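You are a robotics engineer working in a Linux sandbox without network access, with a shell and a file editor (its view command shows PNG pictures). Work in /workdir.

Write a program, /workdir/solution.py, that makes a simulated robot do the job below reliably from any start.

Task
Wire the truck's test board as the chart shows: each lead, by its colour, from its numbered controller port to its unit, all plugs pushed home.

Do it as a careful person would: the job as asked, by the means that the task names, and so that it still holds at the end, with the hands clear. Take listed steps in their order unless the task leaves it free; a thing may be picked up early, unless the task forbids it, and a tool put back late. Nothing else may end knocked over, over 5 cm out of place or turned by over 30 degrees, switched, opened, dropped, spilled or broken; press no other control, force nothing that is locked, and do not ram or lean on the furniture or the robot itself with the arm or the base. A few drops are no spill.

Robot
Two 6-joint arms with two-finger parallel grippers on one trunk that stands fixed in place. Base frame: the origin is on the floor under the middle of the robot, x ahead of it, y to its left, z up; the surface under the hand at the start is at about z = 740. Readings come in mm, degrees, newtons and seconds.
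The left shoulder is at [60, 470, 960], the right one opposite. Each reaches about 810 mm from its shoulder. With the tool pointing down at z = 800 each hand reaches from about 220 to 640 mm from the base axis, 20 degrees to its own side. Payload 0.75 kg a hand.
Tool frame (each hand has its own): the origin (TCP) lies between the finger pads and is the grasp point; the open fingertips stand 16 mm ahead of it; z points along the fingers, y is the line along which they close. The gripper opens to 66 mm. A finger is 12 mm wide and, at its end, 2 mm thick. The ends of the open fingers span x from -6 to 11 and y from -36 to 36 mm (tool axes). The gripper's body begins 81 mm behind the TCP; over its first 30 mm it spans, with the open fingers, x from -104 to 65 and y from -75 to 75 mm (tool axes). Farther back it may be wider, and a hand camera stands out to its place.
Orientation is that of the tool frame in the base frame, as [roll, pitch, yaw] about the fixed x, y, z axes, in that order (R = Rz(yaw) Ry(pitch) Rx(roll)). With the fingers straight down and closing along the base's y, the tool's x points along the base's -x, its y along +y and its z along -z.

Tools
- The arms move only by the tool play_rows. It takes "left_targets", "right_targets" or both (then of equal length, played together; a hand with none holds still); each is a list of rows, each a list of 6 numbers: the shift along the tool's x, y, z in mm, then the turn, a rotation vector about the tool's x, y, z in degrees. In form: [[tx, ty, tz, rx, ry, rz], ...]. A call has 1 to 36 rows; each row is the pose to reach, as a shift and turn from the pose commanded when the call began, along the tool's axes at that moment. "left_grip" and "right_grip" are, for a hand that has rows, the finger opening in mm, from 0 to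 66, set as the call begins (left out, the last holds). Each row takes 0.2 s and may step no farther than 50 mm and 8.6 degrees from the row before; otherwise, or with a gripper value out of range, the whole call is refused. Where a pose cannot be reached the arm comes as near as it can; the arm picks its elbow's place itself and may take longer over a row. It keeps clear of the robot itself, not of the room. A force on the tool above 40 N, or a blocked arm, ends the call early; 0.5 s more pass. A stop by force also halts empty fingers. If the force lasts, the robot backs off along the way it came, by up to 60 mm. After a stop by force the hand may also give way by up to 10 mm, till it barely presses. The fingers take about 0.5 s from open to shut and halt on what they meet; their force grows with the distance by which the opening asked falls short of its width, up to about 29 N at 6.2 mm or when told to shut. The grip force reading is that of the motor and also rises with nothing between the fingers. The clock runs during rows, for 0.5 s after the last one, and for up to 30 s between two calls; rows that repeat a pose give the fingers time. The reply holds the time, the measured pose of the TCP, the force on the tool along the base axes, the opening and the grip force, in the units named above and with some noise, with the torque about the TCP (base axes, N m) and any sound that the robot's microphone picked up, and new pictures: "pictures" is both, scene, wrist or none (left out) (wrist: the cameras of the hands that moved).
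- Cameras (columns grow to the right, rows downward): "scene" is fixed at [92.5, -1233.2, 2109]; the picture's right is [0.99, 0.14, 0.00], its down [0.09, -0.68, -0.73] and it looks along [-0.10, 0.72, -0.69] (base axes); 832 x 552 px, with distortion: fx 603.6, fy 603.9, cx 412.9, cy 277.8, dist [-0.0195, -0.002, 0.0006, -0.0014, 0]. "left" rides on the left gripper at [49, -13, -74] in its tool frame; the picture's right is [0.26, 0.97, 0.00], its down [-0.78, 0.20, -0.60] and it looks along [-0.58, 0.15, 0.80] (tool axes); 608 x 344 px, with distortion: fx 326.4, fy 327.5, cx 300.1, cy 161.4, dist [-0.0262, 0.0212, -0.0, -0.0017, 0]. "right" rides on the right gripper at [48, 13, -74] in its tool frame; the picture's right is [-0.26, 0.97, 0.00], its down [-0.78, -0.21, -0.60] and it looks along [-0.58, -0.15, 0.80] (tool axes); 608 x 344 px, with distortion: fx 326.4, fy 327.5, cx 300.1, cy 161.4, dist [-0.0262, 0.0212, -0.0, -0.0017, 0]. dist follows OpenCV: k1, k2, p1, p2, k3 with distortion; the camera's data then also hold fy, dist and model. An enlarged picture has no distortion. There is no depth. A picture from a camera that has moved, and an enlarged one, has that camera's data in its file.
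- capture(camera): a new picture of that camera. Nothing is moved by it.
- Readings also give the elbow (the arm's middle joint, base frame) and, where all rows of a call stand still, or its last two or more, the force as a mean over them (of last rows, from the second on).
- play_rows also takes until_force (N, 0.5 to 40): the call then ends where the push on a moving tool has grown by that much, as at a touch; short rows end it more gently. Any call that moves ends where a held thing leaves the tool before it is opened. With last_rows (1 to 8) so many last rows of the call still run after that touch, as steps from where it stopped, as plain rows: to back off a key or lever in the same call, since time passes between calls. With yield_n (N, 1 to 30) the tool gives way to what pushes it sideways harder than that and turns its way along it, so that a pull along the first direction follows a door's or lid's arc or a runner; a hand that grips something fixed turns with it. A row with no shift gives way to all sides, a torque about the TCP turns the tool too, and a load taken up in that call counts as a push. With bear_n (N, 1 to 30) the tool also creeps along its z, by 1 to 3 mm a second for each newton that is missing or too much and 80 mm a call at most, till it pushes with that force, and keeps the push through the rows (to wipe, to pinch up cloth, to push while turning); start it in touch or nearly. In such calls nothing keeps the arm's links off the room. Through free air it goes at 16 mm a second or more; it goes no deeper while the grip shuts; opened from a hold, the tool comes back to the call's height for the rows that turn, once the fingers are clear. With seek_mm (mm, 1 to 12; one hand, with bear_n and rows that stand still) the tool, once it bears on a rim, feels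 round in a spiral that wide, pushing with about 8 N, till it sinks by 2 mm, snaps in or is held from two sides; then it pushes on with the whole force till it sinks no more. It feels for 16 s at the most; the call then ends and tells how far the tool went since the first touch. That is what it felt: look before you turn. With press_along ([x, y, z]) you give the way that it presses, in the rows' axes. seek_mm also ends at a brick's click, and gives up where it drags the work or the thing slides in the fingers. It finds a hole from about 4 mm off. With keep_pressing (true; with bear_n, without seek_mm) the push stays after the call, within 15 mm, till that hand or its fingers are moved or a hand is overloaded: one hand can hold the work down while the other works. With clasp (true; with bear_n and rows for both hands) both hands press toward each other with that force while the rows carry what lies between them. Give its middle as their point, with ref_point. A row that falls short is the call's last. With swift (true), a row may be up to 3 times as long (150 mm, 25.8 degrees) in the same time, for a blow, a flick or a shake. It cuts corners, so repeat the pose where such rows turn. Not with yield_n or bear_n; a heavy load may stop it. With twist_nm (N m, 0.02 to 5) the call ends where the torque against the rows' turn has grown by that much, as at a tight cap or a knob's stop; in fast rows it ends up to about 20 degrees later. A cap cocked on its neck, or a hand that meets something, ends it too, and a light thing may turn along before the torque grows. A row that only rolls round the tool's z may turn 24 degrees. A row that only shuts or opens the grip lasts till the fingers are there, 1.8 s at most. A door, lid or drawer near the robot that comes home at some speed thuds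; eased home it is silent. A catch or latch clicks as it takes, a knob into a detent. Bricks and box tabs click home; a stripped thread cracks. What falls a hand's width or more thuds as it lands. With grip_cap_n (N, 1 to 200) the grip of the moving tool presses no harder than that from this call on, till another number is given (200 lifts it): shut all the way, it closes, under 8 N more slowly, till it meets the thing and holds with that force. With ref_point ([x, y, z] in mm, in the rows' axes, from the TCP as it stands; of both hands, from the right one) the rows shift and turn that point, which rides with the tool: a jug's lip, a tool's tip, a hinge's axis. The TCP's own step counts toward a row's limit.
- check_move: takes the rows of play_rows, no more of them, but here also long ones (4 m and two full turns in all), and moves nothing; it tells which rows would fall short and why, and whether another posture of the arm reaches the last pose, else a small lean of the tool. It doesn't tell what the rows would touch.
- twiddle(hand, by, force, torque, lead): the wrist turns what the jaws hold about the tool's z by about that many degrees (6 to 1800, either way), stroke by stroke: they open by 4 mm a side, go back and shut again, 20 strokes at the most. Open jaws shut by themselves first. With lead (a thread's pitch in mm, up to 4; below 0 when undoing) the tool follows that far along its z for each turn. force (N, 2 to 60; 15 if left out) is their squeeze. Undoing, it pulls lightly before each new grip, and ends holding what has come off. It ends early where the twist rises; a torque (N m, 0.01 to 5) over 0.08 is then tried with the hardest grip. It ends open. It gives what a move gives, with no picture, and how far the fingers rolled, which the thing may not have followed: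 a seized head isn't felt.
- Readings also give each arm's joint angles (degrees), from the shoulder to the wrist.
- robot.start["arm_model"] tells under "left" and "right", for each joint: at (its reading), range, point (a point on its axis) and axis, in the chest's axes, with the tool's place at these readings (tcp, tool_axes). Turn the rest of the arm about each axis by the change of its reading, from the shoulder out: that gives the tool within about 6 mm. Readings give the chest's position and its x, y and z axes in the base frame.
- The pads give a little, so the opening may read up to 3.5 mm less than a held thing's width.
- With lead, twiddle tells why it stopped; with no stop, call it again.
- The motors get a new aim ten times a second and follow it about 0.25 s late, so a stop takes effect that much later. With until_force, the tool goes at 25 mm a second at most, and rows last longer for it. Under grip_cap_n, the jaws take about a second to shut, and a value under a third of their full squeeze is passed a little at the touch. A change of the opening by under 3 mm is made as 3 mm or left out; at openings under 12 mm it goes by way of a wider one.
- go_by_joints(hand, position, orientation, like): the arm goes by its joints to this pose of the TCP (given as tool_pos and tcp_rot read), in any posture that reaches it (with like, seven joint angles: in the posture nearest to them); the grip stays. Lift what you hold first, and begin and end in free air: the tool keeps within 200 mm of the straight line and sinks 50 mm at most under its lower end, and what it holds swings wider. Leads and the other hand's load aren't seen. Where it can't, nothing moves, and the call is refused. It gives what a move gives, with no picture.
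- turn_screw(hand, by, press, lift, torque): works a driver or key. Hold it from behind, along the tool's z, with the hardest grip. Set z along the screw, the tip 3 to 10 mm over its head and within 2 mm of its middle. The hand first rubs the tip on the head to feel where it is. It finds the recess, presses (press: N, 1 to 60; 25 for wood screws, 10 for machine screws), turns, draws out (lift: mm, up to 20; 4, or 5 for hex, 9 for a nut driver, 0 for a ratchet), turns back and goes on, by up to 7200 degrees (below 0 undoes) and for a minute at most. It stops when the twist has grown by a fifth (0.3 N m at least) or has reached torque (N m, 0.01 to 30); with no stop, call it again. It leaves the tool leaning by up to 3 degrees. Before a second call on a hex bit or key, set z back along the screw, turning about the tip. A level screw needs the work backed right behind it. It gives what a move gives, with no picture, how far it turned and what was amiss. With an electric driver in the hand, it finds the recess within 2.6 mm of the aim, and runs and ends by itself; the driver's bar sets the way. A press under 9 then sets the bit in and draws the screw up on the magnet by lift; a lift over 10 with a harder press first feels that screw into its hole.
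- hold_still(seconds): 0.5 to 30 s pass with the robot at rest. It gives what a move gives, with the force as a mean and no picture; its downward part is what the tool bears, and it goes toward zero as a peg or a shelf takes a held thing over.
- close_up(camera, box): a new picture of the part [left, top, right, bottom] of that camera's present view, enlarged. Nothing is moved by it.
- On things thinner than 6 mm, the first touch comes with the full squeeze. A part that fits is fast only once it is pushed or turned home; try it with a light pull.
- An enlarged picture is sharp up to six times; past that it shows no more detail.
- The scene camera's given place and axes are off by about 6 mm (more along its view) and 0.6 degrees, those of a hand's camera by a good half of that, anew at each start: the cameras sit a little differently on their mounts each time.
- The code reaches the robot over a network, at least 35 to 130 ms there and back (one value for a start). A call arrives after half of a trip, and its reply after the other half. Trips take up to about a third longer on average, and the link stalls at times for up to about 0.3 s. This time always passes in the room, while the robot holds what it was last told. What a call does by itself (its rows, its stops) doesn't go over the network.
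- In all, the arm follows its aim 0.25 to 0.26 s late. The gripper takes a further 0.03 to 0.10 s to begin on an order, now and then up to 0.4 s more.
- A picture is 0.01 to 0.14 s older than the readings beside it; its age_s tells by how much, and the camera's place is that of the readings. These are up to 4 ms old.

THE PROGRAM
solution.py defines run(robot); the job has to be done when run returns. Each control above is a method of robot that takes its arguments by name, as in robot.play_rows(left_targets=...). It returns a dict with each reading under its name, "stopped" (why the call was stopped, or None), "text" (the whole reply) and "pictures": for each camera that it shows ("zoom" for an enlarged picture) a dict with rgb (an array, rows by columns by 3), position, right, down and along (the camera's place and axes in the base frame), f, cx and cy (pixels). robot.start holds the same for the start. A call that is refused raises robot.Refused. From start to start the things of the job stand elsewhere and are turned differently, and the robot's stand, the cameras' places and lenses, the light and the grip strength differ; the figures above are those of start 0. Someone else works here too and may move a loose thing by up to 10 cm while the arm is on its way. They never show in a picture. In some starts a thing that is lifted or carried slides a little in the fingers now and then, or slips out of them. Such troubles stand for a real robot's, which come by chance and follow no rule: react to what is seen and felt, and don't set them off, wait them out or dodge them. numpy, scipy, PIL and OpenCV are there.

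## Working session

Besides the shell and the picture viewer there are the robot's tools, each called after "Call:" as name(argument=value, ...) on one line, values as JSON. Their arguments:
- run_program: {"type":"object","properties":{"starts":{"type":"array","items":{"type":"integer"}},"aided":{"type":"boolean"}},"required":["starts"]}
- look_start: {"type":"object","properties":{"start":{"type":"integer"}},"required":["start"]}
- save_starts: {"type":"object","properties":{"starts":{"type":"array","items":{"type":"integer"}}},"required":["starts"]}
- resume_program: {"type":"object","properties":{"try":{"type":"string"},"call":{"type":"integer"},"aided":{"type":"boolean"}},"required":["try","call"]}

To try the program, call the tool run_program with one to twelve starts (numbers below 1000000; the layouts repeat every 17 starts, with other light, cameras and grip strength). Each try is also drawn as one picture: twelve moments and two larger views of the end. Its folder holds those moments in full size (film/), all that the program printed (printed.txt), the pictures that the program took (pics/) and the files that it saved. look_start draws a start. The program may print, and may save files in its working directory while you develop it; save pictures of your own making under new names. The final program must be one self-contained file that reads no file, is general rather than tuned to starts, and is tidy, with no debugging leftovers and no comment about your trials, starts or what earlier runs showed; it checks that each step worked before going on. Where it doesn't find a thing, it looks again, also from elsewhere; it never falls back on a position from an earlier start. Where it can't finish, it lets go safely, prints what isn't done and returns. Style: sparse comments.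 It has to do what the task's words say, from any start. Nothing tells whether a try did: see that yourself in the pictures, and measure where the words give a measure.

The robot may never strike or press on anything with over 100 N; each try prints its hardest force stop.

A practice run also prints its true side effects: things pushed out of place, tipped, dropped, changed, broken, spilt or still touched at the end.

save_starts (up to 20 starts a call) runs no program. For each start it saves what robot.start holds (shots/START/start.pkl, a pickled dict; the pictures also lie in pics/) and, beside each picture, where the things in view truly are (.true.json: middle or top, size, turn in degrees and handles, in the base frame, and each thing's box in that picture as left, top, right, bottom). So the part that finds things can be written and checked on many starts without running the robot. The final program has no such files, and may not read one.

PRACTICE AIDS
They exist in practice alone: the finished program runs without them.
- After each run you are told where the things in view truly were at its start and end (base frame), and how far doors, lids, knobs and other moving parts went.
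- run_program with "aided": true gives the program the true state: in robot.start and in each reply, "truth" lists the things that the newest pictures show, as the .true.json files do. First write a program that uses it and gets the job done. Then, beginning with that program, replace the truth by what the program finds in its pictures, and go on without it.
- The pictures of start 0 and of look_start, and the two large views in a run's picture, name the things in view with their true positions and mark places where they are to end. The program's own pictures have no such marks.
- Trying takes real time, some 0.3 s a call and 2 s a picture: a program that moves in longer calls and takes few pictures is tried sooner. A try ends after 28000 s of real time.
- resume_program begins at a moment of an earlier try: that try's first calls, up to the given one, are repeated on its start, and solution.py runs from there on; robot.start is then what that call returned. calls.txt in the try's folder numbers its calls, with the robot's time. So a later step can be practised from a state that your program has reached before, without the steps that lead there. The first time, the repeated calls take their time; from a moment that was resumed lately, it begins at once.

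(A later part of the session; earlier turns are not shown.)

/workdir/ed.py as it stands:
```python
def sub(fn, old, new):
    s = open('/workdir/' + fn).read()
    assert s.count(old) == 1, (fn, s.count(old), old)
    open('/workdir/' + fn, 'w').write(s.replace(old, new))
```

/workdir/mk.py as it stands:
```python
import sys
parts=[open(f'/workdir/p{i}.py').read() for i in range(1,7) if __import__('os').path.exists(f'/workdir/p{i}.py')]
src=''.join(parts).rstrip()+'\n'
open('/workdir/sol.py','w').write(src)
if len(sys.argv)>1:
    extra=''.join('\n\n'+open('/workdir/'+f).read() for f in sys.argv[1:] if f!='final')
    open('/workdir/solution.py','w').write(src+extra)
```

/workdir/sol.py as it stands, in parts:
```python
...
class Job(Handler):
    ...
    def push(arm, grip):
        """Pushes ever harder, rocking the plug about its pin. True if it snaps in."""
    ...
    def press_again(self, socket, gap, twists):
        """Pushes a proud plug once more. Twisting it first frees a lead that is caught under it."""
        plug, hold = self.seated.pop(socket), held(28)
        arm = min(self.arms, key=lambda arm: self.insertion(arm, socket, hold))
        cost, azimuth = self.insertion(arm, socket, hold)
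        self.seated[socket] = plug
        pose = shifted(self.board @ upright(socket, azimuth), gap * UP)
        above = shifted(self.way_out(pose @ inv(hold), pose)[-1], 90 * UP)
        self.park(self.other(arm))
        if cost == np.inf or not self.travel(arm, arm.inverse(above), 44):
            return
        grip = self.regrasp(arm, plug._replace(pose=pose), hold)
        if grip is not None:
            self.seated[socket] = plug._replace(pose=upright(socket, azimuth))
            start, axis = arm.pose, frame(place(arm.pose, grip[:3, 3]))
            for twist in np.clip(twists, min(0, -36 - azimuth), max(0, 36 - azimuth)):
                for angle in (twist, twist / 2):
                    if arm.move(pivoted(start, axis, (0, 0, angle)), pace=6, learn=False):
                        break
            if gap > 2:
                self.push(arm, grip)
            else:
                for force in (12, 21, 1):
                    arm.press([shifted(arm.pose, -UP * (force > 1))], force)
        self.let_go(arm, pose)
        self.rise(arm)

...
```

```bash
cd /workdir && python - <<'E'
from ed import sub
sub('p6.py','''            if gap > 2:
                self.push(arm, grip)''','''            if gap > 3:
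                self.push(arm, grip)''')
E
python mk.py final && cmp sol.py solution.py && awk 'length>100' solution.py; python -m pyflakes solution.py 2>&1 | head; grep -n "open(\|pickle\|truth\|print(" solution.py; mkdir -p old/v40 && cp p[1-6].py sol.py old/v40/; cat p2.py p4.py
```

```text
python3.13: No module named pyflakes
1715:        print('Not done:', failure)
# ---------------------------------------------------------------- pictures

Fit = namedtuple('Fit', 'x pose covariance support count')


class View:
    """An undistorted picture with the pose of its camera."""

    def __init__(self, picture):
        self.rgb, self.f = picture['rgb'], picture['f']
        self.centre = np.array([picture['cx'], picture['cy']])
        axes = np.column_stack([picture['right'], picture['down'], picture['along']])
        self.pose = frame(picture['position'], turn(turn_of(axes)))
        if np.any(picture.get('dist', 0)):
            ideal = np.array([[self.f, 0, picture['cx']], [0, self.f, picture['cy']], [0, 0, 1]])
            lens = ideal.copy()
            lens[1, 1] = picture['fy']
            self.rgb = cv2.undistort(self.rgb, lens, np.array(picture['dist']), None, ideal)
        soft = cv2.GaussianBlur(self.rgb.astype(np.float32), (0, 0), .8)
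        self.tone = np.sqrt(soft + 4)
        hue, strength, light = cv2.split(cv2.cvtColor(soft / 255, cv2.COLOR_RGB2HSV))
        ridge = cv2.morphologyEx(strength, cv2.MORPH_TOPHAT, np.ones((17, 17)))
        thin = (ridge > .2) & (strength > .38) & (light > .55)  # blur pales what is thin
        strength = np.where(light > .1, strength, 0)
        self.masks = {name: ((hue - low) % 360 < high - low) & (thin | (strength > least))
                      for name, (low, high, least) in HUES.items()}
        self.bright = light > .33
        self.masks['dark'] = (light < .5) & ((strength < .4) | (light < .15))
        self.size = np.array(hue.shape[::-1])
        self.blockers, self.silhouette = [], False
        self.veil = np.zeros(hue.shape, bool)  # pixels of things that may hide what is looked for

    @property
    def eye(self):
        return self.pose[:3, 3]

    def displace(self, motion):
        self.pose = motion @ self.pose
        self.blockers = [place(motion, points) for points in self.blockers]

    def depth(self, points):
        return (points - self.eye) @ self.pose[:3, 2]

    def pixel(self, points):
        local = (points - self.eye) @ self.pose[:3, :3]
        return local[..., :2] / np.maximum(local[..., 2:], 1) * self.f + self.centre

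    def on_level(self, pixel, z):
        """Where the ray through a pixel meets a level plane, or None."""
        ray = self.pose[:3, :3] @ np.r_[(pixel - self.centre) / self.f, 1]
        return self.eye + ray * (z - self.eye[2]) / ray[2] if ray[2] < -.15 else None

    def inside(self, pixels, margin=0):
        return np.all((pixels >= margin) & (pixels <= self.size - 1 - margin), axis=-1)

    @staticmethod
    def sample(image, pixels):
        grid = pixels.reshape(-1, pixels.shape[-2], 2).astype(np.float32)
        values = cv2.remap(image.astype(np.float32), grid, None, cv2.INTER_LINEAR,
                           borderMode=cv2.BORDER_REPLICATE)
        return values.reshape(pixels.shape[:-1] + image.shape[2:])

    def paint(self, shapes):
        """Numbers each pixel by the last of these convex shapes that covers it."""
        canvas = np.zeros(self.size[::-1], np.uint8)
        for number, points in enumerate(shapes, 1):
            if self.depth(points).min() > 5:
                hull = cv2.convexHull((self.pixel(points) * 8).round().astype(np.int32))
                cv2.fillConvexPoly(canvas, hull, number, shift=3)
        return canvas

    def outline(self, solids, pose, step):
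        """Points on the solids' visible silhouettes, with their outward normals and colours."""
        solids = sorted(solids, key=lambda s: -norm(place(pose, s.points.mean(0)) - self.eye))
        shapes = [place(pose, s.points) for s in solids]
        canvas = np.where(self.veil, 255, self.paint(shapes + self.blockers))
        points, normals, colours = [], [], []
        for number, (solid, shape) in enumerate(zip(solids, shapes), 1):
            if self.depth(shape).min() <= 5:
                continue
            pixels = self.pixel(shape)
            hull = cv2.convexHull(pixels.astype(np.float32), returnPoints=False).ravel()
            for a, b in zip(hull, np.roll(hull, -1)):
                edge = pixels[b] - pixels[a]
                count = int(norm(shape[b] - shape[a]) / step + .5)
                if count == 0 or norm(edge) < 2:
                    continue
                normal = np.array([edge[1], -edge[0]]) / norm(edge)
                part = (np.arange(count)[:, None] + .5) / count
                line = solid.points[a] + part * (solid.points[b] - solid.points[a])
                at = self.pixel(place(pose, line))
                line, at = line[self.inside(at, 5)], at[self.inside(at, 5)]
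                within, beyond = ((at + d * normal).round().astype(int) for d in (-1.5, 2.5))
                seen = ((canvas[within[:, 1], within[:, 0]] == number)
                        & (canvas[beyond[:, 1], beyond[:, 0]] < (1 if self.silhouette else number)))
                points += list(line[seen])
                normals += [normal] * seen.sum()
                colours += [solid.colour] * seen.sum()
        return np.reshape(points, (-1, 3)), np.reshape(normals, (-1, 2)), colours

    def edge_strength(self, pixels, normals, colours):
        """How much each of the pixels (a row for each normal) looks like the rim of its colour."""
        across = normals[:, None]
        step = self.sample(self.tone, pixels + across) - self.sample(self.tone, pixels - across)
        strength = np.minimum(norm(step, axis=-1), 6 + norm(step, axis=-1) / 10)
        for colour in set(colours):
            rows = np.array([c == colour for c in colours])
            mask, at, out = self.masks[colour], pixels[rows], 2.5 * across[rows]
            spill = self.sample(mask, at + out) * (1 if self.silhouette else .5)
            strength[rows] *= self.sample(mask, at - out) * (1 - spill)
        return strength * self.inside(pixels, 3) * (1 - self.sample(self.veil, pixels + 2 * across))

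    def find_edges(self, pixels, normals, colours, reach):
        offsets = np.arange(-reach - .5, reach + .75, .5)
        lines = pixels[:, None] + offsets[:, None] * normals[:, None]
        strength = self.edge_strength(lines, normals, colours)
        best = (strength * (1 - .4 * (offsets / reach) ** 2))[:, 1:-1].argmax(1) + 1
        before, peak, after = (strength[np.arange(len(best)), best + k] for k in (-1, 0, 1))
        fine = np.clip((before - after) / np.minimum(before - 2 * peak + after, -1e-6), -2, 2)
        return pixels + (offsets[best] + fine / 4)[:, None] * normals, peak > .7

    def find_ring(self, pose, socket):
        """The pixel of a socket's light ring, looked for near its expected place."""
        spot = place(pose, socket)
        steps = np.arange(-11, 11.1, .25)
        patch = np.stack(np.meshgrid(steps, steps, [0.], indexing='ij'), -1)[:, :, 0]
        pixels = self.pixel(place(pose, socket + patch))
        coarse = self.f * (self.eye - spot)[2] < .4 * self.depth(spot) ** 2
        if coarse or not self.inside(pixels).all():
            return None
        radius = norm(patch, axis=-1)[20:-20, 20:-20]
        ring = np.exp(-.5 * ((radius - RING_RADIUS) / .55) ** 2).astype(np.float32)
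        score = cv2.matchTemplate(self.sample(self.rgb.min(2), pixels), ring, cv2.TM_CCOEFF_NORMED)
        score = cv2.resize(score, None, fx=5, fy=5, interpolation=cv2.INTER_CUBIC)
        shift = (np.array(np.unravel_index(score.argmax(), score.shape)) - 2) / 20 - 5
        return self.pixel(place(pose, socket + np.r_[shift, 0])) if score.max() > .55 else None

    def best_shift(self, solids, pose, step, reach):
        """The picture shift, up to reach pixels, that lays the solids' outline best on edges."""
        points, normals, colours = self.outline(solids, pose, step)
        if len(points) == 0:
            return np.zeros(2)
        steps = np.arange(-reach, reach + .1, 1.5)
        shifts = np.stack(np.meshgrid(steps, steps), -1).reshape(-1, 2)
        pixels = self.pixel(place(pose, points))[:, None] + shifts
        score = np.minimum(self.edge_strength(pixels, normals, colours), 2.5).sum(0)
        return shifts[(score * (1 - .15 * (norm(shifts, axis=1) / reach) ** 2)).argmax()]

    def fit(self, solids, where, sigma, step, reaches, search=0, rings=()):
        """Finds the x that lays the solids, at the pose where(x), on the picture's edges."""
        x = np.zeros(len(sigma))
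        shift = self.best_shift(solids, where(x), step, search) if search else 0
        for reach in reaches:
            pose = where(x)
            points, normals, colours = self.outline(solids, pose, step)
            if len(points) < 12:
                return Fit(x, pose, None, 0., 0)
            edges, found = self.find_edges(self.pixel(place(pose, points)) + shift,
                                           normals, colours, reach)
            marks = [(ring, self.find_ring(pose, ring)) for ring in rings if reach < 8]
            marks = [mark for mark in marks if mark[1] is not None]
            shift = 0

            def residuals(x):
                pose = where(x)
                off = ((self.pixel(place(pose, points)) - edges) * normals).sum(1)[found]
                return np.concatenate([off] + [self.pixel(place(pose, ring)) - at
                                               for ring, at in marks for _ in range(6)])

            x, covariance = estimate(residuals, sigma, x, outlier=max(.8, reach / 3))
        tolerance = 1 + .3 * self.f / self.depth(place(pose, points)).mean()
        count = int((np.abs(residuals(x)[:found.sum()]) < tolerance).sum())
        return Fit(x, where(x), covariance, count / len(points), count)

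    def about_camera(self, pose):
        return lambda x: self.pose @ nudge(x) @ inv(self.pose) @ pose

    def blobs(self, mask, least_area):
        _, _, stats, centres = cv2.connectedComponentsWithStats(mask.astype(np.uint8))
        order = np.argsort(-stats[1:, 4]) + 1
        return [(centres[i], stats[i]) for i in order if stats[i, 4] >= least_area]


def opened(mask, size):
    kernel = cv2.getStructuringElement(cv2.MORPH_ELLIPSE, (int(size) | 1,) * 2)
    return cv2.morphologyEx(mask.astype(np.uint8), cv2.MORPH_OPEN, kernel) > 0


# ---------------------------------------------------------------- finding things in a picture

Plug = namedtuple('Plug', 'colour pose score')


def fit_fingers(pairs, mount):
    """The camera's shift and turn on its mount, from pairs of views that differ in the grip."""
    change = np.mean([norm(wide.tone - narrow.tone, axis=2) for wide, narrow in pairs], axis=0)
    view = copy.copy(pairs[0][0])
    view.pose, view.blockers, view.silhouette = np.eye(4), [], True
    view.tone = 3 * np.log(change[..., None] + 1)
    view.masks = {'moved': opened(change > 1.5 * np.percentile(change, 20) + .4, 5)}
    gaps = np.mean([(wide.gap, narrow.gap) for wide, narrow in pairs], axis=0)
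    tips = [Solid(finger(side, gap, FINGER[:2, 0]), 'moved') for side in (1, -1) for gap in gaps]
    fits = [view.fit(tips, lambda x: inv(mount @ nudge(x + (0, 0, z, 0, 0, 0))),
                     (3, 3, 6, .4, .4, .4), 1.5, (12, 7, 4, 3), search=24)
            for z in (-10, -3, 3, 10)]
    best = max(fits, key=lambda fit: fit.count)
    return best._replace(x=difference(mount, inv(best.pose)))


def fit_board(view, guess, spread, free, search=21):
    return view.fit(BOARD, view.about_camera(guess), np.array([3, 3, 4, .6, .6, .6]) * spread, 3,
                    (12, 7, 5, 3, 3), search=search, rings=[SOCKETS[socket] for socket in free])


def board_guesses(view, level):
    """Poses of the board that would explain two or more coloured patches as its units."""
    patches = []
    for colour in UNITS:
        patches.append([None])
        for centre, stats in view.blobs(opened(view.masks[colour], view.f / 50), 150)[:5]:
            spot = view.on_level(centre, level + 26)
            if spot is not None and 700 < stats[4] * (view.depth(spot) / view.f) ** 2 < 6000:
                patches[-1].append((centre, spot))
    guesses = []
    for choice in itertools.product(*patches):
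        pairs = [((-36, y, 26), *patch) for y, patch in zip(UNITS.values(), choice) if patch]
        if len(pairs) < 2:
            continue
        model, pixels, spots = map(np.array, zip(*pairs))
        yaw = wrap(heading(spots[0] - spots[-1]) - 90)
        if abs(yaw) > 45 or abs(norm(spots[0] - spots[-1]) / norm(model[0] - model[-1]) - 1) > .3:
            continue
        rough = flat(*(spots.mean(0) - turn((0, 0, yaw)) @ model.mean(0)), yaw)

        def where(x):
            return view.about_camera(rough @ flat(x[0], x[1], 0, x[2]))(x[3:])

        def misses(x):
            return (view.pixel(place(where(x), model)) - pixels).ravel() / 3

        x, _ = estimate(misses, (200, 200, 30, 8, 8, 8, 3, 3, 3), outlier=100)
        cost = np.sum(misses(x) ** 2) + np.sum((x[6:] / 3) ** 2) - 10 * len(pairs)
        guesses.append((cost, where(x)))
    return [pose for _, pose in sorted(guesses, key=lambda guess: guess[0])[:4]]


def find_board(view, level, guess=None, free=SOCKETS):
    def good(fit):
        return fit.support > .5 and fit.count > 50

    if guess is not None:
        fit = fit_board(view, guess, 2, free)
        if good(fit):
            return fit
    fits = [fit_board(view, pose, 4, free) for pose in board_guesses(view, level)]
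    return max(filter(good, fits), key=lambda fit: fit.count, default=None)


def lead_mask(view, colour, hidden):
    """Pixels of a lead's colour outside some shapes. Dark wood has the hue of orange."""
    mask = view.masks[colour] & (view.paint(hidden + view.blockers) == 0)
    return mask & view.bright if colour == 'orange' else mask


def plug_score(view, colour, pose):
    """How well a plug and the start of its cable at this pose match the colour in a picture."""
    middle, half = view.pixel(pose[:3, 3]), 45 * view.f / view.depth(pose[:3, 3])
    low, high = np.maximum([middle - half, middle + half], 0).astype(int)
    mask = view.masks[colour][low[1]:high[1], low[0]:high[0]]
    if mask.size == 0:
        return 0

    def share(*shapes, without=0):
        canvas = np.zeros(mask.shape, np.uint8)
        for points in shapes:
            corners = (view.pixel(place(pose, points)) - low) * 8
            cv2.fillConvexPoly(canvas, cv2.convexHull(corners.astype(np.int32)), 1, shift=3)
        canvas &= np.uint8(1) - without
        return canvas, (mask & (canvas > 0)).sum() / max(canvas.sum(), 1)

    body, filled = share(BODY, BOOT)
    _, spilt = share(block((-22, -12, -6), (24, 12, 6)), without=body)
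    _, cable = share(block((-32, -7, -4), (-21, 7, 2)), without=body)
    return filled - 2 * spilt + min(cable, .15) - .15


def resting_spot(view, pixel, board):
    """Where a plug that shows at a pixel would lie, on the table or on the board, or None."""
    top, foot = (view.on_level(pixel, board[2, 3] + height) for height in (44, 6))
    if foot is None:
        return None
    ray = place(inv(board), np.linspace(top, foot, 39))
    spot = ray[np.r_[box_distance(ray[:-1], SUPPORTS) < 5.5, True].argmax()]
    return place(board, spot) if spot[0] < 130 else None


def cramped(spot, board):
    """Whether a plug at this spot may lie on the board or lean on it."""
    return box_distance(place(inv(board), [spot]), SUPPORTS)[0] < 22


def fit_plug(view, colour, rough, spread, step, reaches, search=0):
    """A plug's pose. The spread is its doubt along the base's axes and about its own."""
    def where(x):
        return shifted(rough @ frame(rotation=turn(x[3:])), x[:3])

    return view.fit(plug_shape(colour), where, spread, step, reaches, search)


def find_plugs(view, colour, board, hidden):
    """The loose plugs of a colour, leaving out the pixels of some shapes."""
    mask = lead_mask(view, colour, hidden)
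    width = cv2.distanceTransform(mask.astype(np.uint8), cv2.DIST_L2, 5)
    rows, columns = np.nonzero((width == cv2.dilate(width, np.ones((11, 11)))) & (width > 2.5))
    plugs, taken = [], []
    for row, column in sorted(zip(rows, columns), key=lambda at: -width[at])[:60]:
        spot = resting_spot(view, np.array([column, row]), board)
        if spot is None or any(norm(spot - other) < 12 for other in taken):
            continue
        scale = view.f / view.depth(spot)
        if not 4.2 < width[row, column] / scale < 11.5:
            continue
        taken.append(spot)
        perched, leaning = spot[2] > board[2, 3] + 7, cramped(spot, board)
        rough = max((flat(*spot, yaw) @ nudge((0, 0, 0, 0, pitch, 0)) @ frame((along, 0, 0))
                     for yaw in range(0, 360, 15) for along in (-3, 2, 7)
                     for pitch in ((0, 25, 50, -25) if leaning else (0,))),
                    key=lambda pose: plug_score(view, colour, pose))
        spread = (6, 6, 2 + 3 * perched, 15, 12, 12) if leaning else (5, 5, 1, .1, .1, 12)
        reaches = (max(3, 4 * scale), max(3, 2 * scale), 2)
        pose = fit_plug(view, colour, rough, spread, 1.5, reaches).pose
        score = plug_score(view, colour, pose)
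        if score > .5 and view.inside(view.pixel(place(pose, BODY)), 2).all():
            plugs.append(Plug(colour, pose, score - .15 * perched))
    return plugs


def cable_mask(view, colour, hidden, depth):
    """Pixels of a lead's colour, without the patches that are too wide for a lead at some depth."""
    return lead_mask(view, colour, hidden) & ~opened(view.masks[colour], 18 * view.f / depth)


def cable_points(view, colour, level, hidden):
    """Places on a level surface that show a lead's colour."""
    mask = cable_mask(view, colour, hidden, view.eye[2] - level)
    pixels = np.argwhere(mask[::2, ::2])[:, ::-1] * 2
    spots = [view.on_level(pixel, level + 2) for pixel in pixels]
    return np.reshape([spot for spot in spots if spot is not None], (-1, 3))


def find_crossings(view, hidden):
    """Pairs of colours (upper, lower) where one lead cuts the picture of another in two."""
    free = view.paint(hidden + view.blockers) == 0
    pieces = {}
    for colour in LEAD_COLOURS:
        mask = opened(view.masks[colour] & free, 3)
        _, labels, stats, _ = cv2.connectedComponentsWithStats(mask.astype(np.uint8))
        pieces[colour] = labels * (stats[:, 4] > 150)[labels]
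    crossings = []
    for upper, lower in itertools.permutations(LEAD_COLOURS, 2):
        for label in np.unique(pieces[upper])[1:]:
            near = cv2.dilate((pieces[upper] == label).astype(np.uint8), np.ones((11, 11))) > 0
            if np.count_nonzero(np.unique(pieces[lower][near])) > 1:
                crossings.append((upper, lower))
    return crossings


def read_chart(view, board):
    """{lead colour: (port, unit colour)} from the chart's rows, or None where it isn't plain."""
    across, up = np.meshgrid(np.arange(350., -350, -1), np.arange(380., -80, -1))
    pixels = view.pixel(place(board, np.dstack([170 + .4 * up, across, up])))
    seen = view.inside(pixels) & (view.sample(view.paint(view.blockers), pixels) == 0)
    masks = {colour: (view.sample(view.masks[colour], pixels) > .5) & seen for colour in HUES}
    solid = {colour: opened(~opened(~masks[colour], 27), 19) for colour in UNITS}
    choices = [[(colour, centre, stats) for centre, stats in view.blobs(solid[colour], 700)[:3]]
               for colour in UNITS]
    for tiles in itertools.product(*choices):
        tiles = sorted(tiles, key=lambda tile: tile[1][1])
        steps = np.diff([centre for _, centre, _ in tiles], axis=0)
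        if np.abs(steps - steps.mean(0)).max() > 18 or not 25 < steps[:, 1].mean() < 80:
            continue
        wiring = {}
        for port, (unit, (_, row), stats) in enumerate(tiles, 1):
            half, left = steps[:, 1].mean() * .42, stats[0]
            band = np.s_[int(row - half):int(row + half), max(0, left - 45):max(0, left - 5)]
            lengths = {colour: masks[colour][band].any(0).sum() for colour in LEAD_COLOURS}
            lead = max(lengths, key=lengths.get)
            if lengths[lead] > 25 and sum(lengths.values()) < 1.4 * lengths[lead]:
                wiring[lead] = (port, unit)
        if len(wiring) == len(LEAD_COLOURS):
            return wiring
    return None
```

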